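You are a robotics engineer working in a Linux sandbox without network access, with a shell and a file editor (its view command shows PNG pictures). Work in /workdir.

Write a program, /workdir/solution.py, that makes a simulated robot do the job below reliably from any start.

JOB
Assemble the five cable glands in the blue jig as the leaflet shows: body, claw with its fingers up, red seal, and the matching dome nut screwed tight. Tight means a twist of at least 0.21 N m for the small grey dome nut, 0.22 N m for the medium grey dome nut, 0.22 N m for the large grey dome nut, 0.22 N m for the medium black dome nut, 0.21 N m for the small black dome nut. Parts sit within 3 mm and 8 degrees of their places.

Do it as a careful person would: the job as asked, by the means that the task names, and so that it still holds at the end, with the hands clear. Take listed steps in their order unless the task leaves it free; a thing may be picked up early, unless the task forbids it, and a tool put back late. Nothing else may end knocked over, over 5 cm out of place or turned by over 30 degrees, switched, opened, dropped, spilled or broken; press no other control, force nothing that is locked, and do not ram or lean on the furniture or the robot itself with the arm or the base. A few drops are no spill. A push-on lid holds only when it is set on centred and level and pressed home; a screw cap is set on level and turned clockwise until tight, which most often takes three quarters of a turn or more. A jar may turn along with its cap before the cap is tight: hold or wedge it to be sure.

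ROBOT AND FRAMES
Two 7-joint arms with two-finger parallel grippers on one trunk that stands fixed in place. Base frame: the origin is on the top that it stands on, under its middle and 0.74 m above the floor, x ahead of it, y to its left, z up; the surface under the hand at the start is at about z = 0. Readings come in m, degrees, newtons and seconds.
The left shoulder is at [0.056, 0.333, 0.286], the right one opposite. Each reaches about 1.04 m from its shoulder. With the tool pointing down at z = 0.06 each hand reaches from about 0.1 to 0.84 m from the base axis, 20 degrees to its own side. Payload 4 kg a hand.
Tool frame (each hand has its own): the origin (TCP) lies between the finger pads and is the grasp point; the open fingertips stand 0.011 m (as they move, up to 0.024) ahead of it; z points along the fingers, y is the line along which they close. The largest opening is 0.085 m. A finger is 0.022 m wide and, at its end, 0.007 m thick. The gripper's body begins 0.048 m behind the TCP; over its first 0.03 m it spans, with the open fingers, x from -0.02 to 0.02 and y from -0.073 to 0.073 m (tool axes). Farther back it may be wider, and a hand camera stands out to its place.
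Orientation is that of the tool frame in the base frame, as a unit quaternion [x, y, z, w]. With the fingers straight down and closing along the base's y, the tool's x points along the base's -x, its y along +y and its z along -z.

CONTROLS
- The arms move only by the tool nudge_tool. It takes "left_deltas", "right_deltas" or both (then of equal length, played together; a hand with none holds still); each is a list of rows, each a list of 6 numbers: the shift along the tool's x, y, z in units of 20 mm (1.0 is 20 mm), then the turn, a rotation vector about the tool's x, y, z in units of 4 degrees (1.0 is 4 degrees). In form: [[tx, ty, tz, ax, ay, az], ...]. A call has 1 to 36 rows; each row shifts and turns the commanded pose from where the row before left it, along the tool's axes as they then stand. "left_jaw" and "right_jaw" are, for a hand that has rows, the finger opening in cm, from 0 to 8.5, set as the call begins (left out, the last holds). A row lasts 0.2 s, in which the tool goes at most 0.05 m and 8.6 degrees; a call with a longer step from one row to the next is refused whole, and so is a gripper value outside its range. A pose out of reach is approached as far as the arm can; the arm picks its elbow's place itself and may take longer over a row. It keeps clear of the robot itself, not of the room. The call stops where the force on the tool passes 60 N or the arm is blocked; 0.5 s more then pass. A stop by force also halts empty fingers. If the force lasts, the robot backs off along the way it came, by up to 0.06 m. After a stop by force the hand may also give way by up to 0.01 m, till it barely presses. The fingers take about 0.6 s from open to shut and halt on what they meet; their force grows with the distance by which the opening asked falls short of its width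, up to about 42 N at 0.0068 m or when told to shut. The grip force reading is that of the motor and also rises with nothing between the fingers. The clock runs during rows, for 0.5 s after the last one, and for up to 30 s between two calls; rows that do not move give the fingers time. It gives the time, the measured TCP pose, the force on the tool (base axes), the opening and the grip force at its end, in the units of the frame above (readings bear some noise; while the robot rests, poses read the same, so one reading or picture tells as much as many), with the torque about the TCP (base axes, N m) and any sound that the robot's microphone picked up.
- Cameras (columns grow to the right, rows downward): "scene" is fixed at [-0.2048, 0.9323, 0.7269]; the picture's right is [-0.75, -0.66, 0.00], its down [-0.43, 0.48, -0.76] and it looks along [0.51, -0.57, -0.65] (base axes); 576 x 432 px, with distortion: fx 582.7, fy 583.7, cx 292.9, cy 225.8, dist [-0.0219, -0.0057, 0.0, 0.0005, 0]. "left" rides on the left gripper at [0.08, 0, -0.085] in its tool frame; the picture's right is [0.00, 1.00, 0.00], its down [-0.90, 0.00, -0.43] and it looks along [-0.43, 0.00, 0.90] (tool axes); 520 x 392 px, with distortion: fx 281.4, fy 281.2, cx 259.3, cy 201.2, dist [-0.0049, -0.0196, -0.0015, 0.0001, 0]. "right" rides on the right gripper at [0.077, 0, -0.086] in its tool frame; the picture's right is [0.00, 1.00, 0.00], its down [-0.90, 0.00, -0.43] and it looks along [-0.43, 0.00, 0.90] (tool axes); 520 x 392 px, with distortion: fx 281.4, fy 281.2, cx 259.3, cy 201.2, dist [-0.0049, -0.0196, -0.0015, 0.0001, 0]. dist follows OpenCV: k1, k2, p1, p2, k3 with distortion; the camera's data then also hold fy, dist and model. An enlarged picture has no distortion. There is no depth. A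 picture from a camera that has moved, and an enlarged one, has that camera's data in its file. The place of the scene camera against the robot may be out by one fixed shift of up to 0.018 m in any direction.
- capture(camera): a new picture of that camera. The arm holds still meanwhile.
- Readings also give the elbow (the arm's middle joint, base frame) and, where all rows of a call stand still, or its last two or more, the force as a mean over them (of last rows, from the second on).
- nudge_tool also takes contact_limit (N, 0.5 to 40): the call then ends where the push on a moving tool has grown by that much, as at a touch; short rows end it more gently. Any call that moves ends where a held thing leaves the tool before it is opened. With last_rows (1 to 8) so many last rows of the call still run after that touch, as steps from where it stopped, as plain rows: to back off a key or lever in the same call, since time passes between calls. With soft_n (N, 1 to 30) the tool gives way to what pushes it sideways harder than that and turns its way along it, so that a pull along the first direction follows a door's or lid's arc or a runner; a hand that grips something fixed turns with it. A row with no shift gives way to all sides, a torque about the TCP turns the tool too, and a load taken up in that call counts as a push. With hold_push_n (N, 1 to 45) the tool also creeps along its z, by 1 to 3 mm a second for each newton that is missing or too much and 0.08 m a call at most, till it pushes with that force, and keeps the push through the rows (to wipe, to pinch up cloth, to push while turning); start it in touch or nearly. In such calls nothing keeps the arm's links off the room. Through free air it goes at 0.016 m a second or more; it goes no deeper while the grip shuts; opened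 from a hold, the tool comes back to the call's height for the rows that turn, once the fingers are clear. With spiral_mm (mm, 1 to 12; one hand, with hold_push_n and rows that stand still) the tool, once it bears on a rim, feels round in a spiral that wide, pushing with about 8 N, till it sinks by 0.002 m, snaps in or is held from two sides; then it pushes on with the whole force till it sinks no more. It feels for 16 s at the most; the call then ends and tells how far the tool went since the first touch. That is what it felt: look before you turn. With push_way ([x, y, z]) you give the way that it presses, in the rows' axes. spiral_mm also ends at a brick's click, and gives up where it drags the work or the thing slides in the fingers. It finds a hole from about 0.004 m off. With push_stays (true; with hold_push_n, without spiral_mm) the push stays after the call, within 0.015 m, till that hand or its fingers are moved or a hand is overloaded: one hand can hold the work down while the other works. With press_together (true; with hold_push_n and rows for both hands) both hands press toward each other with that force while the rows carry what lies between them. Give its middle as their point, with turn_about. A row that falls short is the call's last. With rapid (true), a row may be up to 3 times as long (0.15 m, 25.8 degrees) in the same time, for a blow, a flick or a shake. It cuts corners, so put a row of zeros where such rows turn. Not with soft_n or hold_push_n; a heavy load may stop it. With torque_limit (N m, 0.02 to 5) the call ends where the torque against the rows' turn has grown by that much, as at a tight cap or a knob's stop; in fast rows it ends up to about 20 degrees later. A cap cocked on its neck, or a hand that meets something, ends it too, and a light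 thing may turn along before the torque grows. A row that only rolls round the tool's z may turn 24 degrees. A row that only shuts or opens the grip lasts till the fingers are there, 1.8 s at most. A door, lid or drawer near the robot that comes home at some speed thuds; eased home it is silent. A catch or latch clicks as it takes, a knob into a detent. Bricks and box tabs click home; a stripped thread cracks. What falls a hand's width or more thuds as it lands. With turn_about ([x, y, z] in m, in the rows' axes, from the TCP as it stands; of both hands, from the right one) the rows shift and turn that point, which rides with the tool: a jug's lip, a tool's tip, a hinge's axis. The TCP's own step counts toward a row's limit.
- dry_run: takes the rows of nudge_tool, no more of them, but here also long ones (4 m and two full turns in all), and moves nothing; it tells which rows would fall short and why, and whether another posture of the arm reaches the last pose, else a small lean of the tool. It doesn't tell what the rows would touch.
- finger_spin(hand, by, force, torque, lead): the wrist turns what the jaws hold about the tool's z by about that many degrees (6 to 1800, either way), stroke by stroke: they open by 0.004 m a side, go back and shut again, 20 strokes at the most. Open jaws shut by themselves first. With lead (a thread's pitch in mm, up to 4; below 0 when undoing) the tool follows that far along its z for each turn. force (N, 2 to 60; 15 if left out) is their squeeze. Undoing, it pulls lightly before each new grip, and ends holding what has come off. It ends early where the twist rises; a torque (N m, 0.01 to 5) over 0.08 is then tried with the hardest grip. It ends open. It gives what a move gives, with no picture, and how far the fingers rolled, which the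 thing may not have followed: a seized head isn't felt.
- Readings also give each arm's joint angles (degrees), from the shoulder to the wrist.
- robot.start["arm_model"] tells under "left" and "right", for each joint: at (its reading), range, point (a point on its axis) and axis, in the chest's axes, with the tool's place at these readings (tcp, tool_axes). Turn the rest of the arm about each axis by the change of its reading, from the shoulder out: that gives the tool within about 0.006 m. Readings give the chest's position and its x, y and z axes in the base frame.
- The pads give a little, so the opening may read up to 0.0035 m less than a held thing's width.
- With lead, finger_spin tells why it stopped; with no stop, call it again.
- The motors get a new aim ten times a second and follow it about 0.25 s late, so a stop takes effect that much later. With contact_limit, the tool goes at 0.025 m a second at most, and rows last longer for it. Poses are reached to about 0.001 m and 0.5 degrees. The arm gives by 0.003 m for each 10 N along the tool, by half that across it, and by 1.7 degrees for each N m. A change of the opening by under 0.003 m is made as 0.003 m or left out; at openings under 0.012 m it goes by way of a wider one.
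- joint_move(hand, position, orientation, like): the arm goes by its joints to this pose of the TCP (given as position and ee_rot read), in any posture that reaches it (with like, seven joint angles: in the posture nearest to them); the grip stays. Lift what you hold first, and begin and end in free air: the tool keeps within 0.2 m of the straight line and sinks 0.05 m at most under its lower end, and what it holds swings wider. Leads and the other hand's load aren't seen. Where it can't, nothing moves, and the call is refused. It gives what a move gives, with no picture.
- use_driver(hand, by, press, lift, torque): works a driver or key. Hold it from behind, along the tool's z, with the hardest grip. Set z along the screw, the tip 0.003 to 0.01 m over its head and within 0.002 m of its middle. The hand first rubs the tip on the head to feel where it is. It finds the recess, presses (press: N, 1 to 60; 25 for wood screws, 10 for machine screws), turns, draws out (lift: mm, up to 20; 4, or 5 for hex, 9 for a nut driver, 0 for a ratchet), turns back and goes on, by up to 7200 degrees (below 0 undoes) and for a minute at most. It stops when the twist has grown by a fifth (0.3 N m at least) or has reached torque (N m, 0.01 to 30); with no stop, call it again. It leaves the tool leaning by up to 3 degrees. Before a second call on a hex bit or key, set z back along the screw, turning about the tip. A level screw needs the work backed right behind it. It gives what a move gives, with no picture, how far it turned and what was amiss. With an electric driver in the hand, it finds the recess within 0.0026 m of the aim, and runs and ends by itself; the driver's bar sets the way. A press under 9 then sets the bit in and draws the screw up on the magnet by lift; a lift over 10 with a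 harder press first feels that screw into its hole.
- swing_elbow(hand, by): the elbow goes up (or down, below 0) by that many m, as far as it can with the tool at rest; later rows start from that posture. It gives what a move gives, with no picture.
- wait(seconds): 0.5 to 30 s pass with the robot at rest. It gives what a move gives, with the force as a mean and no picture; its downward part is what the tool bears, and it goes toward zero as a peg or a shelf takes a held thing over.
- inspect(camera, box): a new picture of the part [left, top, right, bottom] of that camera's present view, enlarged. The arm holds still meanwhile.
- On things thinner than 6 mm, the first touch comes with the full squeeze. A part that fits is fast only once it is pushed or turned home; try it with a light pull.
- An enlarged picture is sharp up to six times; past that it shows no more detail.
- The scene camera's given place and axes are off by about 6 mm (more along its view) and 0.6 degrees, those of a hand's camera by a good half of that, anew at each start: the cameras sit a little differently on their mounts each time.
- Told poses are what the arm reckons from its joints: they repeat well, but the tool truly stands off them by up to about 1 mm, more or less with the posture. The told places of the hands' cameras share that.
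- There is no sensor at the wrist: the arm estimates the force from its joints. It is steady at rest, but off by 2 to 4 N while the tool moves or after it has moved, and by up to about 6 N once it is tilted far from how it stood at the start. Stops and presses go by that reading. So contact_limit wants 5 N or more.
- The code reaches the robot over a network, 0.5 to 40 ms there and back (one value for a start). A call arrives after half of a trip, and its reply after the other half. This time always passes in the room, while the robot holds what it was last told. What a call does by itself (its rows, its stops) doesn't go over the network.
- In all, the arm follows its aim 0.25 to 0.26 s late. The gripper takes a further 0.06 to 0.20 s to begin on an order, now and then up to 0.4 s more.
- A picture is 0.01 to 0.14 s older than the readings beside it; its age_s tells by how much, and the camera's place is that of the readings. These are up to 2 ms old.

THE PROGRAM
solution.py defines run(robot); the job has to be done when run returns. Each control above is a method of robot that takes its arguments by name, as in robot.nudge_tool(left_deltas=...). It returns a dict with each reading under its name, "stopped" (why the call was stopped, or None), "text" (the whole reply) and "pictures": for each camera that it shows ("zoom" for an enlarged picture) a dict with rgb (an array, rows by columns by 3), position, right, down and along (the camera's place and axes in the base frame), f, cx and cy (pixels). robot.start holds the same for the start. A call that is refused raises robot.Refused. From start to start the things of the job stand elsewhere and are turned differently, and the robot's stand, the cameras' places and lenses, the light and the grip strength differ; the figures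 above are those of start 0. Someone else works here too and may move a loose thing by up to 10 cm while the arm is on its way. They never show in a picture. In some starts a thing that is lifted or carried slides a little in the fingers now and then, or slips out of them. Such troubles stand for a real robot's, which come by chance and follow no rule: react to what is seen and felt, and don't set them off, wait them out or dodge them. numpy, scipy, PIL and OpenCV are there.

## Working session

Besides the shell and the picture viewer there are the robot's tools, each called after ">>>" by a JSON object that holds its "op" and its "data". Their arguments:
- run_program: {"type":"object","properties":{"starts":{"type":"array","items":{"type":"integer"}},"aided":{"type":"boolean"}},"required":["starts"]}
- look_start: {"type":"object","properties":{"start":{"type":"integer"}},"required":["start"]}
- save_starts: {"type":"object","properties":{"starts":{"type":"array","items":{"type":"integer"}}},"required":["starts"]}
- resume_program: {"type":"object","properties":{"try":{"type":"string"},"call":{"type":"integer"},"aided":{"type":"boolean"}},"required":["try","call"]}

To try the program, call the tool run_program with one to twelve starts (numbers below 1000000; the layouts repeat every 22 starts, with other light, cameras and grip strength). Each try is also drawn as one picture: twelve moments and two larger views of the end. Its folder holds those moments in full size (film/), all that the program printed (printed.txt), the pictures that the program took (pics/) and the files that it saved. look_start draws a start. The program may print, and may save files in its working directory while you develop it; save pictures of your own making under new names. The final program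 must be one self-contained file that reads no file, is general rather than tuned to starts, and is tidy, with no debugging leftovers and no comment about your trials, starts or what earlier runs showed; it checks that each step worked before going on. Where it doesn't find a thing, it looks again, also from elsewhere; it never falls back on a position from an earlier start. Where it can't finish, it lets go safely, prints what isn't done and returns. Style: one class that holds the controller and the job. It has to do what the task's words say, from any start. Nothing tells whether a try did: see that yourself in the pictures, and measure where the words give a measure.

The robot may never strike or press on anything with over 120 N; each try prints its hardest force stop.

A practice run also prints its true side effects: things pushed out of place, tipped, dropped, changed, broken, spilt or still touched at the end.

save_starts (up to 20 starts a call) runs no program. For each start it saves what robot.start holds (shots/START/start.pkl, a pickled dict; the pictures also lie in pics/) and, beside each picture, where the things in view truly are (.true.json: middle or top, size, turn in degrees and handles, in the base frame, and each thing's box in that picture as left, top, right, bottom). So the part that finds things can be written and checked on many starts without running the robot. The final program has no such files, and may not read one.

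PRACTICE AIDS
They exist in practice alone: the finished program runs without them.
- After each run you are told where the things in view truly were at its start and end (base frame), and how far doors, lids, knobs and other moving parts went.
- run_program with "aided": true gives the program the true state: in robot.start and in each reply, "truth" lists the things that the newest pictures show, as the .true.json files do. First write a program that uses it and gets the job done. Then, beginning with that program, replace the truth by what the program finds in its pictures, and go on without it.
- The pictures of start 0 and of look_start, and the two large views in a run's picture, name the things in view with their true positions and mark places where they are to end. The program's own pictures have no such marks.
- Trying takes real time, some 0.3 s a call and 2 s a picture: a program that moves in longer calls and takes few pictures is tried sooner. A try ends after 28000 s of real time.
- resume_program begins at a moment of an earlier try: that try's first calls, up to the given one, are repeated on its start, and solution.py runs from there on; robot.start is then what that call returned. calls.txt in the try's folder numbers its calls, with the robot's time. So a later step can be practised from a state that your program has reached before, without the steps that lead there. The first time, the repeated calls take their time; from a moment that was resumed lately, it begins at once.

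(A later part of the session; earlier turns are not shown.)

```bash
cd /workdir && cat > du.py <<'EOF'
import sys,re
for r in sys.argv[1:]:
    L=[l.split() for l in open(f"runs/{r}/calls.txt")]
    t=[float(l[1]) for l in L]
    c="".join("J" if l[3]=="joint_move" else l[3][0] for l in L)
    print("==",r)
    for m in re.finditer(r"nJn{20,}",c):
        print(m.start()+1,t[m.start()],":"," ".join("%.1f"%(t[i]-t[i-1]) for i in range(m.start(),m.end())))
EOF
python3 du.py 038_start100 038_start101; ls runs/038_start100/film | head -20
```

```text
== 038_start100
438 576.9 : 1.3 2.5 0.8 1.9 1.3 3.7 1.4 3.7 0.8 1.1 3.7 1.6 3.7 0.8 1.1 3.7 0.9 3.9 0.7 1.2 3.5 0.9 3.7 0.8 1.1 3.6 1.1 3.7 0.8 0.9 3.7 1.0 3.7 0.7 1.2 3.7 1.1 3.8 0.7 1.1 3.6 0.9 3.7 0.8 1.1 3.7 1.2 3.7 0.8 1.1 3.8 1.2 3.7 0.7 1.2 3.7 1.1 3.8 0.7 1.1 3.8 0.9 3.7 0.8 1.1 1.9 0.9 0.7 1.2 1.0 0.9 0.7 1.1
531 737.3 : 1.2 3.1 0.7 1.9 0.8 1.6 4.1 1.5 3.8 0.7 1.7 5.7 1.1 3.8 1.1 3.7 1.2 3.7 0.7 1.2 3.5 1.1 3.8 0.7 1.1 3.8 1.1 3.7 0.8 1.8 3.7 1.1 3.9 0.7 1.5 3.7 1.1 3.8 0.7 1.6 4.3 0.9 3.8 0.7 1.1 3.8 0.9 3.7 0.8 1.6 3.7 1.0 3.7 0.7 1.2 3.7 1.1 3.8 0.7 1.6 3.8 1.1 3.9 0.7 1.1 1.7 1.1 0.8 0.9 1.1 0.9 0.7 1.2
624 903.8 : 1.2 6.6 0.7 1.9 1.1 6.0 1.1 2.8 0.8 0.9 2.9 1.0 2.8 1.1 2.9 1.2 2.7 1.2 2.9 1.1 2.9 1.3 3.0 0.9 2.8 0.9 2.9 1.4 2.7 1.7 2.9 0.9 2.7 1.2 5.1 1.1 2.7 1.2 1.6 1.1 0.8 0.9 1.0 0.9 0.8 1.1
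691 1017.2 : 1.4 2.8 0.7 2.0 0.9 5.1 1.4 2.8 0.7 1.2 3.0 1.1 2.8 1.0 3.4 0.9 2.8 1.0 2.9 0.9 2.8 0.7 1.0 2.9 0.9 2.8 0.8 0.9 2.9 1.4 2.8 1.1 3.3 0.9 2.8 0.7 1.2 5.1 1.3 2.8 0.9 2.1 1.0 0.7 1.1 1.0 0.9 0.8 1.1
773 1156.7 : 1.5 7.1 0.7 2.0 0.9 6.4 1.3 2.9 0.7 1.1 3.0 1.1 2.9 1.2 2.9 0.9 2.9 1.1 3.0 0.9 3.0 1.1 2.9 1.0 2.8 1.2 2.9 1.1 2.9 0.7 1.2 2.9 0.9 2.9 1.1 5.4 0.9 2.9 0.7 1.1 2.1 1.0 0.7 1.1 1.3 0.9 0.7 1.1
== 038_start101
420 556.1 : 1.5 1.9 0.7 2.0 0.7 1.6 4.1 1.3 3.7 0.7 1.6 3.7 1.3 3.7 0.8 1.6 3.7 0.9 3.7 0.7 1.7 3.5 1.3 3.7 0.7 1.6 3.7 1.2 3.7 0.7 1.5 3.9 0.9 3.8 1.6 3.5 1.1 3.7 0.7 1.1 3.8 1.3 3.7 0.7 1.6 3.8 1.3 3.7 0.7 1.5 3.7 1.1 3.7 0.8 1.6 4.5 1.3 3.7 0.7 1.7 3.9 1.7 3.7 0.7 1.6 1.6 0.9 0.7 1.6 1.0 1.1 0.7 1.1
513 723.8 : 1.1 4.4 0.7 1.9 1.5 5.5 1.3 2.8 0.7 1.6 4.9 1.0 2.8 1.6 3.0 1.1 2.7 1.6 3.2 0.9 2.7 1.7 2.9 0.9 2.7 1.6 3.5 1.1 2.8 1.6 2.9 1.1 2.8 1.6 5.1 1.1 2.8 0.7 1.6 1.9 0.9 0.8 0.7 1.5 1.1 1.1 0.7 1.2
581 837.4 : 1.2 2.0 0.7 1.9 1.4 4.5 1.3 3.7 0.7 1.0 3.7 1.4 3.7 0.7 0.9 5.2 0.9 3.7 0.7 1.7 5.4 1.3 3.7 0.7 1.6 3.7 0.9 3.8 0.7 1.4 3.7 0.9 3.7 0.7 1.6 4.6 0.9 3.7 0.7 1.6 3.8 1.1 3.7 0.8 1.4 4.9 1.2 3.6 0.8 1.6 4.5 1.3 3.7 0.7 1.6 3.8 0.9 3.7 0.7 1.6 4.1 1.4 3.7 0.7 1.6 1.7 0.9 0.7 0.7 1.6 1.1 1.1 0.7 1.1
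675 1008.6 : 1.5 3.6 0.7 1.9 1.6 5.1 1.4 2.9 0.7 1.4 3.7 1.1 2.9 1.6 3.3 1.2 2.8 0.8 1.6 2.9 1.5 2.9 1.6 2.9 1.0 2.9 1.6 2.9 1.5 2.9 0.7 1.6 3.2 1.1 2.9 0.7 1.6 5.1 1.3 2.9 0.7 1.6 1.9 0.9 0.7 0.7 1.6 1.0 1.0 0.7 1.1
746 1125.9 : 0.9 2.0 0.7 1.9 1.5 4.0 1.3 3.8 0.7 1.6 3.7 1.1 3.8 0.7 1.7 4.0 0.9 3.7 0.7 1.6 3.9 1.1 3.7 0.7 1.6 3.6 0.9 3.7 0.7 1.6 3.5 0.9 3.7 1.6 4.1 1.4 3.7 0.7 1.4 4.7 1.0 3.7 0.7 1.4 3.5 1.5 3.7 0.8 1.4 4.7 0.9 3.7 0.7 1.6 4.7 1.0 3.7 0.7 1.4 3.7 0.9 3.8 0.7 1.6 2.6 0.9 0.8 1.6 0.9 1.0 0.7 1.1
00_0s.png
01_44s.png
02_86s.png
03_128s.png
04_204s.png
05_285s.png
06_439s.png
07_609s.png
08_795s.png
09_929s.png
10_1090s.png
11_1261s.png
```

```bash
cd /workdir; ls; ls runs | tail -20; wc -l solution.py final_038.py; cat final.py; cat lint.py | head -40
```

```text
b41.sh
base.py
build.sh
cam4.npy
cmp.py
dev.py
du.py
dumps.py
e1.py
e10.py
e11.py
e12.py
e13.py
e14.py
e15.py
e16.py
e17.py
e18.py
e19.py
e2.py
e20.py
e21.py
e22.py
e23.py
e24.py
e25.py
e26.py
e27.py
e28.py
e29.py
e3.py
e30.py
e31.py
e32.py
e33.py
e34.py
e35.py
e36.py
e37.py
e38.py
e39.py
e4.py
e40.py
e41.py
e42.py
e43.py
e44.py
e45.py
e46.py
e47.py
e48.py
e49.py
e5.py
e50.py
e51.py
e52.py
e53.py
e54.py
e55.py
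e56.py
e6.py
e60.py
e61.py
e62.py
e63.py
e64.py
e65.py
e66.py
e7.py
e8.py
e9.py
ed.py
ev.py
exp.py
final.py
final_038.py
jigs.json
last.py
lg.py
lint.py
mock.py
mont.py
note.py
pairs.py
pics
pl.py
reach.py
reach2.py
runs
scenecams.pkl
shots
sm.sh
solution.py
src
src_020
src_021
src_022
src_024
src_026
src_027
src_028
src_028pre
src_029
src_030
src_031b
src_032
src_035
src_038
start0
sub.py
t1.py
t2.py
t3.py
t4.py
t5.py
t6.py
t7.py
t8.py
t9.py
tr.sh
v1.py
v2.py
v3.py
v4.py
v5.py
v6.py
v7.py
v8.py
v9.py
vis.py
x1.py
x2.py
x3.py
037_start1013
037_start1014
037_start1016
037_start1017
037_start1019
037_start1020
038_start100
038_start101
038_start102
038_start103
038_start104
038_start105
038_start106
038_start107
038_start96
038_start97
038_start98
038_start99
039_start100
039_start101
  1887 solution.py
  1812 final_038.py
  3699 total
"""Builds the stripped solution.py."""
import glob, re, ast
lines = "".join(open(f).read() for f in sorted(glob.glob("/workdir/src/[a-f]_*.py"))).split("\n")
kept = [l for l in lines if not re.match(r"\s*self\.(note|dump)\(", l) and not l.rstrip().endswith("# DEV")]
text = "\n".join(kept).rstrip("\n") + "\n\n\ndef run(robot):\n    GlandAssembler(robot).assemble()\n"
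ast.parse(text)
open("/workdir/solution.py", "w").write(text)
import ast,sys,re
src=open('/workdir/solution.py').read(); T=ast.parse(src)
names=[n.id for n in ast.walk(T) if isinstance(n,ast.Name) and isinstance(n.ctx,ast.Load)]+[n.attr for n in ast.walk(T) if isinstance(n,ast.Attribute) and isinstance(n.ctx,ast.Load)]
for n in ast.walk(T):
    if isinstance(n,ast.FunctionDef):
        if n.name not in names and n.name not in('run','__init__'): print('unused def',n.name)
        st={x.id for x in ast.walk(n) if isinstance(x,ast.Name) and isinstance(x.ctx,ast.Store)}|{a.arg for a in n.args.args}
        ld={x.id for x in ast.walk(n) if isinstance(x,ast.Name) and isinstance(x.ctx,ast.Load)}
        if st-ld-{'_','self'}: print('unused local',n.name,st-ld-{'_','self'})
for n in T.body:
    if isinstance(n,ast.Assign):
        for x in ast.walk(n.targets[0]):
            if isinstance(x,ast.Name) and x.id not in names: print('unused const',x.id)
    if isinstance(n,(ast.Import,ast.ImportFrom)):
        for a in n.names:
            if (a.asname or a.name) not in names: print('unused import',a.name)
for n in ast.walk(T):
    if isinstance(n,ast.Attribute) and isinstance(n.ctx,ast.Store) and n.attr not in names: print('unused attr',n.attr)
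    if isinstance(n,ast.Call) and getattr(n.func,'id','')=='SimpleNamespace':
        for k in n.keywords:
            if k.arg and k.arg not in names: print('unused field',k.arg)
```

```bash
cd /workdir; python3 final.py && python3 lint.py; cmp solution.py final_038.py && echo same; ls runs/038_start100; head -5 runs/038_start100/calls.txt; cat runs/038_start100/printed.txt | tail; cat runs/038_start101/printed.txt | tail; sed -n 95,125p runs/038_start100/calls.txt | cut -c1-200
```

```text
same
calls.txt
film
film.png
pics
printed.txt
solution.py
1 1.1 s wait
2 1.1 s capture
3 4.0 s joint_move
4 13.3 s joint_move
5 13.3 s capture
All five glands are assembled and tight.
All five glands are assembled and tight.
95 120.4 s inspect
96 123.7 s joint_move
97 124.6 s nudge_tool
98 124.7 s inspect
99 127.9 s nudge_tool
100 128.8 s nudge_tool
101 128.8 s inspect
102 130.1 s nudge_tool
103 132.0 s nudge_tool
104 134.0 s joint_move
105 134.0 s inspect
106 141.4 s joint_move
107 141.4 s inspect
108 156.1 s joint_move
109 156.2 s inspect
110 164.5 s joint_move
111 165.6 s nudge_tool
112 165.7 s inspect
113 168.7 s nudge_tool
114 170.2 s nudge_tool
115 170.3 s inspect
116 171.5 s nudge_tool
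117 175.6 s nudge_tool
118 175.6 s inspect
119 176.8 s nudge_tool
120 176.8 s inspect
121 177.1 s inspect
122 178.1 s nudge_tool
123 178.8 s nudge_tool
124 180.3 s nudge_tool
125 180.4 s inspect
```

```bash
cd /workdir; cat src/a_head.py; wc -l src/*.py
```

```text
"""Assemble five cable glands in their jig with the left arm and its hand camera."""
from functools import lru_cache, partial
from itertools import product
from types import SimpleNamespace

import cv2
import numpy as np
from scipy.fft import fft2, ifft2
from scipy.optimize import least_squares
from scipy.spatial import cKDTree
from scipy.spatial.transform import Rotation

UP = np.array([0.0, 0.0, 1.0])

# Part dimensions in m, for the small, medium and large size.
SIZES = ("small", "medium", "large")
ACROSS_FLATS = (0.033, 0.042, 0.052)
NECK = (0.013, 0.0175, 0.02225)
STUB = (0.0125, 0.016, 0.020)
BORE = (0.0105, 0.015, 0.01975)
RING = (0.010, 0.0145, 0.0195)
HOLE = (0.0051, 0.0078, 0.0109)
RECESS = (0.0039, 0.0067, 0.0097)
CLAW_FINGERS = (11, 17, 23)
COLLAR, SLIT = 0.0068, 0.0012
DOME = 0.005
RIM = 0.022
HEIGHT = {"body": 0.030, "claw": 0.018, "seal": 0.016, "nut": 0.025}
KINDS = ("body", "claw", "seal", "nut")
HEXAGONAL = ("body", "nut")

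# The round in which a gland with so many parts is served. Open glands are sealed from large to small.
ROUND = (0, 1, 1, 2, 0)

# Height of each part's foot in the jig (the nut's as it is set on), and the height at which it meets what takes it.
SEAT = {"body": 0.006, "claw": 0.026, "seal": 0.032, "nut": 0.033}
MOUTH = {"body": 0.0128, "claw": 0.035, "seal": 0.042, "nut": 0.0375}

# How a part is gripped: height of the fingertips over its foot, squeeze, and height over its seat where it is let go.
TIP = {"body": 0.0185, "claw": 0.008, "seal": 0.0098, "nut": 0.004}
SQUEEZE = {"body": 0.006, "claw": 0.0045, "seal": 0.006, "nut": 0.008}
DROP = {"body": 0.002, "claw": 0.0035, "seal": 0.0035, "nut": 0.001}

# How far along the tool's x a part seems to be off its place, seen aslant between the fingers.
SEEMING = {"body": -0.0003, "claw": -0.0008, "seal": -0.0005, "nut": -0.0003}

# The nut's thread: pitch in m, turn from set on to tight in degrees, and the twist in N m at which turning ends.
PITCH, TRAVEL, TWIST = 0.0015, 1450, 0.45
SINK = PITCH * TRAVEL / 360

# The jig's pockets from the grey end on: size, whether the gland is black, offset along the row.
POCKETS = ((0, False, 0.153), (1, False, 0.0785), (2, False, 0.0), (1, True, -0.0785), (0, True, -0.153))

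# The left arm.
SHOULDER = np.array([0.06, 0.33, 0.2857])
UPPER_ARM, FOREARM, HAND = 0.4208, 0.3143, 0.3095
OPEN = 0.085
HOVER = 0.045
RISES = (0, 0.03, 0.06, 0.1, 0.15, 0.22)
TOUCH = 8
FIRM = 8
CLEAR_OF_FINGERS = 0.12
LOOKOUT = 0.19
TRIES = 24
TIME_LIMIT = 3600

# The boards that carry the leaflets.
BOARD_SLOPE, BOARD_DEPTH, BOARD_HEIGHT = np.radians(60), 0.2, 0.27
    68 src/a_head.py
   345 src/b_vis.py
   297 src/c_find.py
   150 src/d_arm.py
   261 src/e_job.py
   729 src/f_job.py
  1850 total
```

```bash
cd /workdir; cat src/d_arm.py; cat src/e_job.py
```

```text
# ---------------------------------------------------------------- the arm

def facing(yaw, lean=0.0):
    """Tool orientation: fingers down, camera side toward yaw, fingers leaning toward that side by lean."""
    return yawed(yaw) @ np.diag([1.0, -1.0, -1.0]) @ spin([0, np.radians(lean), 0])


def bearing_of(point):
    return np.degrees(np.arctan2(point[..., 1] - SHOULDER[1], point[..., 0] - SHOULDER[0]))


def fingertip(opening):
    """How far the fingertips stand ahead of the TCP at an opening."""
    return np.sqrt(0.0575 ** 2 - (0.037 - (OPEN - opening) / 2) ** 2) - 0.033


def joints_for(positions, turns):
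    """Elbow-up joint angles for tool poses, and a cost that grows toward the arm's limits (infinite beyond)."""
    wrist = positions - HAND * turns[:, :, 2] - SHOULDER
    span, out = np.linalg.norm(wrist, axis=1), np.hypot(wrist[:, 0], wrist[:, 1])
    bend = np.pi - np.arccos(np.clip((UPPER_ARM ** 2 + FOREARM ** 2 - span ** 2) / (2 * UPPER_ARM * FOREARM), -1, 1))
    pitch = np.arctan2(out, wrist[:, 2]) - np.arctan2(FOREARM * np.sin(bend), UPPER_ARM + FOREARM * np.cos(bend))
    heading = np.arctan2(wrist[:, 1], wrist[:, 0])
    local = Rotation.from_euler("ZY", np.c_[heading, pitch + bend]).as_matrix().transpose(0, 2, 1) @ turns
    joints = np.degrees(np.c_[-heading, pitch, 0 * pitch, bend, np.arctan2(local[:, 1, 2], local[:, 0, 2]),
                              np.arccos(np.clip(local[:, 2, 2], -1, 1)), np.arctan2(-local[:, 2, 1], local[:, 2, 0])])
    spare = np.c_[160 - abs(joints[:, 0]), joints[:, 1] + 30, (143.8 - joints[:, 3]) * 5, joints[:, 3] - 20,
                  115 - abs(joints[:, 4]), (joints[:, 5] - 6) * 2, 112 - joints[:, 5], 166 - abs(joints[:, 6])]
    cost = (np.maximum(1 - spare / 20, 0) ** 2).sum(1)
    return joints, np.where((spare.min(1) > 0) & (out > 0.08), cost, np.inf)


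def pose_for(joints):
    shoulder = Rotation.from_euler("ZYZ", joints[:, :3] * [-1, 1, 1], degrees=True)
    elbow = shoulder * Rotation.from_euler("Y", joints[:, 3:4], degrees=True)
    tool = elbow * Rotation.from_euler("ZYZ", joints[:, 4:] - [0, 0, 180], degrees=True)
    return SHOULDER + UPPER_ARM * shoulder.apply(UP) + FOREARM * elbow.apply(UP) + HAND * tool.apply(UP), tool.as_matrix()


def hand_hull(opening):
    """Spheres (x, y, z, radius) in the tool frame that outline the fingers, the palm, the camera and the wrist."""
    tip, half = fingertip(opening), opening / 2
    hull = [(x, side * (half + out), tip - back, 0) for side in (1, -1) for x in np.linspace(-0.011, 0.011, 5)
            for back, out in ((0, 0), (0, 0.0075), (0.011, 0), (0.011, 0.008), (0.016, 0.0135), (0.026, 0.0195))]
    hull += [(x, side * y, z, 0.008) for side in (1, -1) for x in (-0.01, 0.01)
             for y, z in ((half + 0.018, tip - 0.039), (half + 0.025, tip - 0.051), (0.06, -0.06), (0.066, -0.078))]
    hull += [(0, y, -0.068, 0.021) for y in (-0.03, 0, 0.03)]
    hull += [(0, 0, z, 0.046) for z in (-0.11, -0.15, -0.25, -0.31)]
    hull += [(0.082, 0, -0.1, 0.03), (0.05, 0, -0.11, 0.03), (0, 0, -0.195, 0.075)]
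    return np.array(hull)


def box_gap(points, low, high):
    """Distance from points to a box, negative inside."""
    beyond = np.maximum(low - points, points - high)
    return np.linalg.norm(np.maximum(beyond, 0), axis=-1) + np.minimum(beyond.max(-1), 0)


def column_gap(points, centre, radius, top):
    beyond = np.stack([np.linalg.norm(points[..., :2] - centre[:2], axis=-1) - radius, points[..., 2] - top], -1)
    return np.linalg.norm(np.maximum(beyond, 0), axis=-1) + np.minimum(beyond.max(-1), 0)


def robot_gap(points):
    """Distance from points to the arm's own base and to the post between the arms."""
    pole = np.stack([points[..., 0] + 0.35 * np.maximum(points[..., 2] - 0.1, 0), points[..., 1]], -1)
    return np.minimum.reduce([
        column_gap(points, SHOULDER, 0.047, 0.33), np.linalg.norm(points - SHOULDER, axis=-1) - 0.075,
        box_gap(points, SHOULDER - [0.048, 0.035, 1], SHOULDER + [0, 0.035, -0.13]),
        column_gap(points, np.zeros(2), 0.053, 0.1), np.linalg.norm(pole, axis=-1) - 0.025,
        box_gap(points, np.array([-0.125, -0.029, 0.086]), np.array([0.073, 0.029, 0.109]))])


def between(start, end, step=0.03, degrees=7.0):
    """Poses from start (not included) to end on a straight line, in rows that the arm accepts."""
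    twist = Rotation.from_matrix(start[1].T @ end[1]).as_rotvec()
    count = int(max(np.linalg.norm(end[0] - start[0]) / step, np.degrees(np.linalg.norm(twist)) / degrees) + 0.999)
    return [(start[0] + (end[0] - start[0]) * share, start[1] @ spin(twist * share))
            for share in np.arange(1, count + 1) / max(count, 1)]


def arc(start, end, pace):
    """Poses from start to end round the arm's base; with a pace over 1 the reach changes later than the heading."""
    ends, tilts = [], []
    for position, turn in (start, end):
        wrist = position - HAND * turn[:, 2]
        heading, yaw = bearing_of(wrist), yaw_of(turn)
        ends.append([heading, wrap(yaw - heading), np.linalg.norm((wrist - SHOULDER)[:2]), position[2]])
        tilts.append(yawed(-yaw) @ turn)
    ends, twist = np.array(ends), Rotation.from_matrix(tilts[0].T @ tilts[1]).as_rotvec()

    def pose_at(share):
        eased = share ** pace if pace >= 1 else 1 - (1 - share) ** (1 / pace)
        heading, yaw, reach, height = ends[0] + (ends[1] - ends[0]) * [share, share, eased, share]
        turn = yawed(heading + yaw) @ tilts[0] @ spin(twist * share)
        return (SHOULDER + yawed(heading)[:, 0] * reach + HAND * turn[:, 2]) * [1, 1, 0] + height * UP, turn

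    shares = np.linspace(0, 1, 41)
    fine = [pose_at(share) for share in shares]
    rows = np.cumsum([0] + [max(np.linalg.norm(b[0] - a[0]) / 0.03, np.linalg.norm(b[1] - a[1]) / 0.17, 1e-6)
                            for a, b in zip(fine, fine[1:])])
    return [pose_at(share) for share in np.interp(np.linspace(0, rows[-1], int(rows[-1]) + 2)[1:], rows, shares)]


def yaw_of(turn):
    return np.degrees(np.arctan2(turn[0, 1], -turn[1, 1]))


def grip_width(part):
    return 2 * (NECK[part.size] if part.kind == "body" else girth(part))


def grasp_of(part, yaw, lean, higher=0.0):
    """An upright part's foot and rotation in the tool frame when it is gripped with the tool at yaw and lean."""
    turn, slope = facing(yaw, lean), abs(np.sin(np.radians(lean)))
    corner = max(0.0, 0.011 - 0.0025 / max(slope, 0.01))
    height = TIP[part.kind] + higher + (0.011 - corner) * slope
    touch = np.array([-np.sign(lean) * corner, 0, fingertip(grip_width(part))])
    return touch - turn.T @ UP * height, turn.T @ part.turn


def loose_grasp(part, yaw, lean, height, depth):
    """Grasp and gripped width for a part in any attitude, with the fingertips depth beyond a point of its axis."""
    axes = facing(yaw, lean).T @ part.turn
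    points = (skin(part.kind, part.size) - height * UP) @ axes.T
    covered_width = 2 * np.abs(points[(abs(points[:, 0]) < 0.011) & (points[:, 2] < depth), 1]).max(initial=0)
    width = min(covered_width, 2 * girth(part))
    return ((fingertip(width) - depth) * UP - height * axes[:, 2], axes), width


def upright_lean(grasp):
    """The lean of the tool at which a part, held in a grasp, is upright."""
    return np.degrees(np.arctan2(grasp[1][0, 2], -grasp[1][2, 2]))


def tool_pose(grasp, centre, turn):
    """The tool pose that puts a part, held in a grasp, at centre with rotation turn."""
    tool = turn @ grasp[1].T
    return centre - tool @ grasp[0], tool


def way_back(turn):
    """The step back along the tool's axis that gains one unit of height."""
    return turn[..., 2] / turn[..., 2:, 2]


def stacked(poses):
    return tuple(np.array(column) for column in zip(*poses))


# ---------------------------------------------------------------- the job

class GlandAssembler:
    def __init__(self, robot):
        self.robot = robot
        self.state = robot.wait(seconds=0.5)
        self.aim = self.pose()
        self.opening = self.state["left_grip_width"]
        self.camera_error, self.mountings = np.zeros(6), []
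        self.lens = robot.capture(camera="left")["pictures"]["left"]
        self.viewed(self.lens)
        self.jig = None
        self.pockets, self.parts, self.boards, self.clutter = [], [], [], []
        self.held, self.strays, self.looks, self.first_places, self.rescues = None, [], [], [], []

    # ---- moving

    def pose(self):
        return np.array(self.state["left_position"]), Rotation.from_quat(self.state["left_ee_rot"]).as_matrix()

    def command(self, control, **arguments):
        """Calls a control and keeps its readings. Returns the reason if the call is refused, else None."""
        try:
            self.state = control(**arguments)
        except self.robot.Refused as refusal:
            self.note("  REFUSED", str(refusal), arguments)
            return str(refusal) or "refused"
        self.note("  STOP", self.state["stopped"], self.state["left_contact_force"], self.pose()[0]) if self.state["stopped"] and "torque" not in self.state["stopped"] and "as much as" not in self.state["stopped"] else None
        return None

    def follow(self, poses, opening=None, **options):
        """Takes the tool through the poses. Returns why it stopped short, or None."""
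        poses = poses or [self.aim]
        if opening is not None:
            self.opening = opening
            options["left_jaw"] = float(np.clip(opening, 0, OPEN)) * 100
        for first in range(0, len(poses), 36):
            path = [self.aim] + poses[first:first + 36]
            rows = [np.r_[a[1].T @ (b[0] - a[0]) / 0.02, Rotation.from_matrix(a[1].T @ b[1]).as_rotvec(degrees=True) / 4]
                    for a, b in zip(path, path[1:])]
            refusal = self.command(self.robot.nudge_tool, left_deltas=np.round(rows, 6).tolist(), **options)
            if refusal:
                return refusal
            trouble = self.state["stopped"] or next((key for key in self.state if "out of reach" in key), None)
            if trouble:
                self.aim = self.reached(path)
                return trouble
            self.aim = path[-1]
        return None

    def reached(self, path):
        """The commanded pose after a stop: the point of the path nearest to the tool, else the tool's own pose."""
        position, turn = self.pose()
        fine = path[:1] + [pose for a, b in zip(path, path[1:]) for pose in between(a, b, 0.0003, 0.5)]
        miss = [np.linalg.norm(p - position) + 0.05 * np.linalg.norm(r - turn) for p, r in fine]
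        return fine[int(np.argmin(miss))] if min(miss) < 0.002 else (position, turn)

    def move(self, position, turn=None, step=0.03, **options):
        return self.follow(between(self.aim, (position, self.aim[1] if turn is None else turn), step), **options)

    def grip(self, opening):
        return self.follow([], opening)

    def settle(self):
        """Takes the free hand back to its commanded place where it has drifted from there."""
        meant, actual = self.aim, self.pose()[0]
        if np.linalg.norm(actual - meant[0]) > 0.0007:
            self.note("  settle", (actual - meant[0]) * 1000)
            self.aim = actual, meant[1]
            self.move(*meant)

    def clearance(self, positions, turns, hull, skip=(), table=True):
        """The least distance between the hull, at each of the poses, and everything known to stand about."""
        points = positions[:, None] + np.einsum("nij,kj->nki", turns, hull[:, :3])
        gaps = np.minimum(self.fixture_gap(points), points[..., 2] + 0.004 if table else np.inf)
        things = without(self.things(), *self.pockets, *skip)
        columns = [(part.centre, girth(part) * (1.1 if part.kind in HEXAGONAL else 1), part.centre[2] + HEIGHT[part.kind])
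                   for part in things]
        columns += [(pocket.centre, ACROSS_FLATS[pocket.size] * 0.55 + 0.005, RIM) for pocket in self.pockets]
        low, high = points.min((0, 1)) - 0.12, points.max((0, 1)) + 0.12
        for centre, radius, top in columns + self.clutter:
            if (centre[:2] > low[:2]).all() and (centre[:2] < high[:2]).all() and top > low[2]:
                gaps = np.minimum(gaps, column_gap(points, centre, radius, top))
        return (gaps - hull[:, 3]).min(1)

    def hull(self):
        """The outline of the hand as it is, with the part that it holds."""
        hull = hand_hull(max(self.opening, self.state["left_grip_width"]))
        if self.held is None:
            return hull
        points = self.held.grasp[0] + skin(self.held.kind, self.held.size)[::4] @ self.held.grasp[1].T
        return np.vstack([hull, np.c_[points, np.zeros(len(points))]])

    def things(self):
        return self.parts + self.pockets + [part for pocket in self.pockets for part in pocket.stack]

    def fixture_gap(self, points):
        gaps = robot_gap(points)
        if self.jig:
            local = (points - self.jig.centre) @ self.jig.turn
            gaps = np.minimum(gaps, box_gap(local, np.array([-0.047, -0.205, -1]), np.array([0.037, 0.205, 0.005])))
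            for low, high in self.boards:
                face = (low[0] - local[..., 0]) * np.sin(BOARD_SLOPE) + local[..., 2] * np.cos(BOARD_SLOPE)
                gaps = np.minimum(gaps, np.maximum(face, box_gap(local, low, high)))
        return gaps

    def sweeps_clear(self, start, end):
        """Whether the hand keeps off everything while the joints turn from one posture to another."""
        gaps = self.clearance(*pose_for(np.linspace(start, end, 25)), self.hull())
        return gaps.min() > min(0.015, gaps[0] - 0.004, gaps[-1] - 0.004)

    def fly(self, position, turn):
        """Takes the hand through free air to a pose, higher up where need be. Returns why it stopped short, or None."""
        lowest = min(self.aim[0][2], position[2])
        for rise in RISES:
            stops = np.array([self.aim[0], position])
            stops[:, 2] = np.maximum(stops[:, 2], lowest + rise)
            joints = joints_for(stops, np.array([self.aim[1], turn]))[0]
            if stops[0, 2] > self.aim[0][2]:
                if rise < RISES[-1] and not self.sweeps_clear(*joints):
                    continue
                self.move(stops[0], step=0.04)
            if self.sweeps_clear(self.state["left_joint angles"], joints[1]):
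                break
        self.note("  fly", rise, self.state["left_joint angles"][2], self.sweeps_clear(self.state["left_joint angles"], joints[1])) if rise > 0.06 or abs(self.state["left_joint angles"][2]) > 40 else None
        refusal = self.command(self.robot.joint_move, hand="left", position=stops[1].tolist(), like=joints[1].tolist(),
                               orientation=Rotation.from_matrix(turn).as_quat().tolist())
        if refusal:
            return refusal
        self.aim = self.pose() if self.state["stopped"] else (stops[1], turn)
        return self.state["stopped"] or (self.move(position, step=0.04) if stops[1, 2] > position[2] else None)

    # ---- looking

    @property
    def mount(self):
        """The hand camera in the tool frame, as the mean over all pictures so far."""
        placing = dict(zip(("position", "right", "down", "along"), np.mean(self.mountings, axis=0)))
        return make_camera({**self.lens, **placing}, self.camera_error)

    def picture(self, point=None, half_width=0.05):
        """A picture of the hand camera: the whole view, or enlarged around a point."""
        if point is None:
            return self.viewed(self.robot.capture(camera="left")["pictures"]["left"])
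        position, turn = self.pose()
        local = turn.T @ (point - position)
        full = np.array(np.shape(self.lens["rgb"])[1::-1]) / 2
        depth = max((local - self.mount.eye) @ self.mount.axes[2], 0.05)
        half = full * np.clip(self.mount.focus[0] * half_width / depth / full[0], 1 / 6, 1)
        middle = np.clip(project(self.mount, local), half, 2 * full - half)
        box = np.rint(np.r_[middle - half, middle + half]).astype(int).tolist()
        return self.viewed(self.robot.inspect(camera="left", box=box)["pictures"]["zoom"])

    def viewed(self, picture):
        """The view of a picture, with the tool's pose at its moment, which is finer than a reading."""
        position, turn = self.pose()
        self.mountings.append(np.array([picture["position"] - position, picture["right"], picture["down"], picture["along"]]) @ turn)
        view = make_view(picture, self.camera_error)
        turn = view.axes.T @ self.mount.axes
        view.tool = view.eye - turn @ self.mount.eye, turn
        self.off = (view.tool[0] - self.aim[0]) @ turn * 1000  # DEV
        return view

    def face(self, point, distance, yaw=None, slant=10.0):
        """Points the camera at a point from about above, with a free line of sight. Returns whether it could."""
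        yaws, leans = np.array(list(product(np.arange(0, 360, 15), np.arange(-40, 31, 10)))).T
        turns = np.array([facing(a, b) for a, b in zip(yaws, leans)])
        sights = turns @ unit(self.mount.axes[2] - 0.25 * self.mount.axes[1])
        for span in distance * np.array([1, 1.4, 1.9]):
            positions = point - span * sights - turns @ self.mount.eye
            joints, cost = joints_for(positions, turns)
            cost += (np.degrees(np.arccos(-sights[:, 2])) - slant) ** 2 / 200
            cost += np.abs(joints - self.state["left_joint angles"]).max(1) / 100
            cost += abs(joints[:, 6]) / 200 if yaw is None else abs(wrap(yaws - yaw)) / 15
            cost[self.clearance(positions, turns, hand_hull(OPEN)) < 0.025] = np.inf
            rays = point - sights[:, None] * np.linspace(0.04, span, 12)[:, None]
            cost += 100 * np.maximum(0.03 - self.fixture_gap(rays).min(1), 0)
            for i in np.argsort(cost)[:4]:
                if np.isfinite(cost[i]) and not self.fly(positions[i], turns[i]):
                    return True
        return False

    def park_right_arm(self):
        """Takes the right hand over to its own side. Returns whether it is there."""
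        for height in (0.35, 0.42):
            self.command(self.robot.joint_move, hand="right", position=[0.37, -0.33, height], like=[0, 0, 0, 95, 0, 85, 90],
                         orientation=Rotation.from_matrix(facing(90)).as_quat().tolist())
            if self.state["right_position"][1] < -0.25:
                return True
        return False

    def find_jig(self):
        """Looks for the jig from one place after another, and measures it. Returns whether that worked."""
        for x, y in ((0.28, 0.4), (0.28, 0.2), (0.28, 0.6), (0.42, 0.4), (0.15, 0.65), (0.3, 0.0)):
            if self.face(np.array([x, y, 0]), 0.5, yaw=0):
                self.jig = find_plate(self.picture())
                if self.jig:
                    self.pockets = [SimpleNamespace(kind="pocket", size=size, black=black, stack=[], tight=False,
                                                    in_doubt=False, tries=0, turn=self.jig.turn @ yawed(30),
                                                    centre=self.jig.centre + self.jig.turn[:, 1] * offset)
                                    for size, black, offset in POCKETS]
                    if self.calibrate():
                        return True
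                    self.jig, self.pockets, self.camera_error = None, [], np.zeros(6)
        return False

    def sight_pockets(self, indices, reach):
        """The picture, the pocket's index and the pixel of its rim's middle, for each pocket that shows well."""
        sightings = []
        for i in indices:
            pocket = self.pockets[i]
            view = self.picture(pocket.centre + RIM * UP, 0.06 + reach)
            ray = unit(view.eye - pocket.centre - RIM * UP)
            centre, turn, _ = fit([view], outline_of(pocket), pocket.centre, pocket.turn,
                                  [shift((1, 0, 0), reach), shift((0, 1, 0), reach), shift(ray, 0.008)])
            centre, turn, score = fit([view], outline_of(pocket), centre, turn, [
                shift((1, 0, 0), 0.001), shift((0, 1, 0), 0.001), shift(ray, 0.004), swing(UP, 2)])
            if score > 0.4:
                sightings.append((view.picture, i, project(view, centre + RIM * UP)))
        return sightings

    def calibrate(self):
        """Finds the pockets and how the camera sits on the hand, from views at several turns. Returns whether they agree."""
        sightings = self.sight_pockets((0, 2, 4), 0.015)
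        if not sightings:
            return False
        miss = self.adjust(sightings)
        for middle, offset in ((1, -100), (1, 0), (3, 0), (3, 100), (2, 100)):
            point = self.pockets[middle].centre + RIM * UP
            if self.face(point, 0.2, yaw=bearing_of(point) + offset, slant=20):
                sightings += self.sight_pockets((middle - 1, middle, middle + 1), 0.012)
                miss = self.adjust(sightings)
        self.note("calibrated", len(sightings), "%.2f" % (miss * 1000))
        return len(sightings) >= 9 and miss < 0.0008

    def adjust(self, sightings):
        """Fits the camera's error and the pockets' places to the sightings. Returns the median miss in m."""
        offsets = np.array([offset for _, _, offset in POCKETS])[:, None]

        def misses(x):
            centres = np.c_[x[6:16].reshape(5, 2), np.full(5, RIM)]
            row = centres[:, :2] - x[16:18] - offsets * [-np.sin(x[18]), np.cos(x[18])]
            seen = []
            for picture, i, pixel in sightings:
                camera = make_camera(picture, x[:6])
                span = np.linalg.norm(centres[i] - camera.eye)
                seen.append((project(camera, centres[i]) - pixel) / camera.focus * 0.2 / 0.0004 * min(span / 0.2, 1))
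            return np.r_[np.concatenate(seen), x[:3] / 0.006, x[3:6] / 0.012, row.ravel() / 0.001]

        start = np.r_[self.camera_error, np.concatenate([pocket.centre[:2] for pocket in self.pockets]),
                      self.jig.centre[:2], np.radians(heading_of(self.jig.turn))]
        x = least_squares(misses, least_squares(misses, start, x_scale=1e-3, loss="soft_l1").x, x_scale=1e-3, loss="cauchy").x
        self.camera_error = x[:6]
        self.jig.centre, self.jig.turn = np.r_[x[16:18], 0], spin(UP * x[18])
        for pocket, place in zip(self.pockets, x[6:16].reshape(5, 2)):
            pocket.centre, pocket.turn = np.r_[place, 0], self.jig.turn @ yawed(30)
        self.note("adjust", x[:3] * 1000, np.degrees(x[3:6]), x[16:18], np.degrees(x[18]))
        return np.median(np.abs(misses(x)[:-16])) * 0.0004
```

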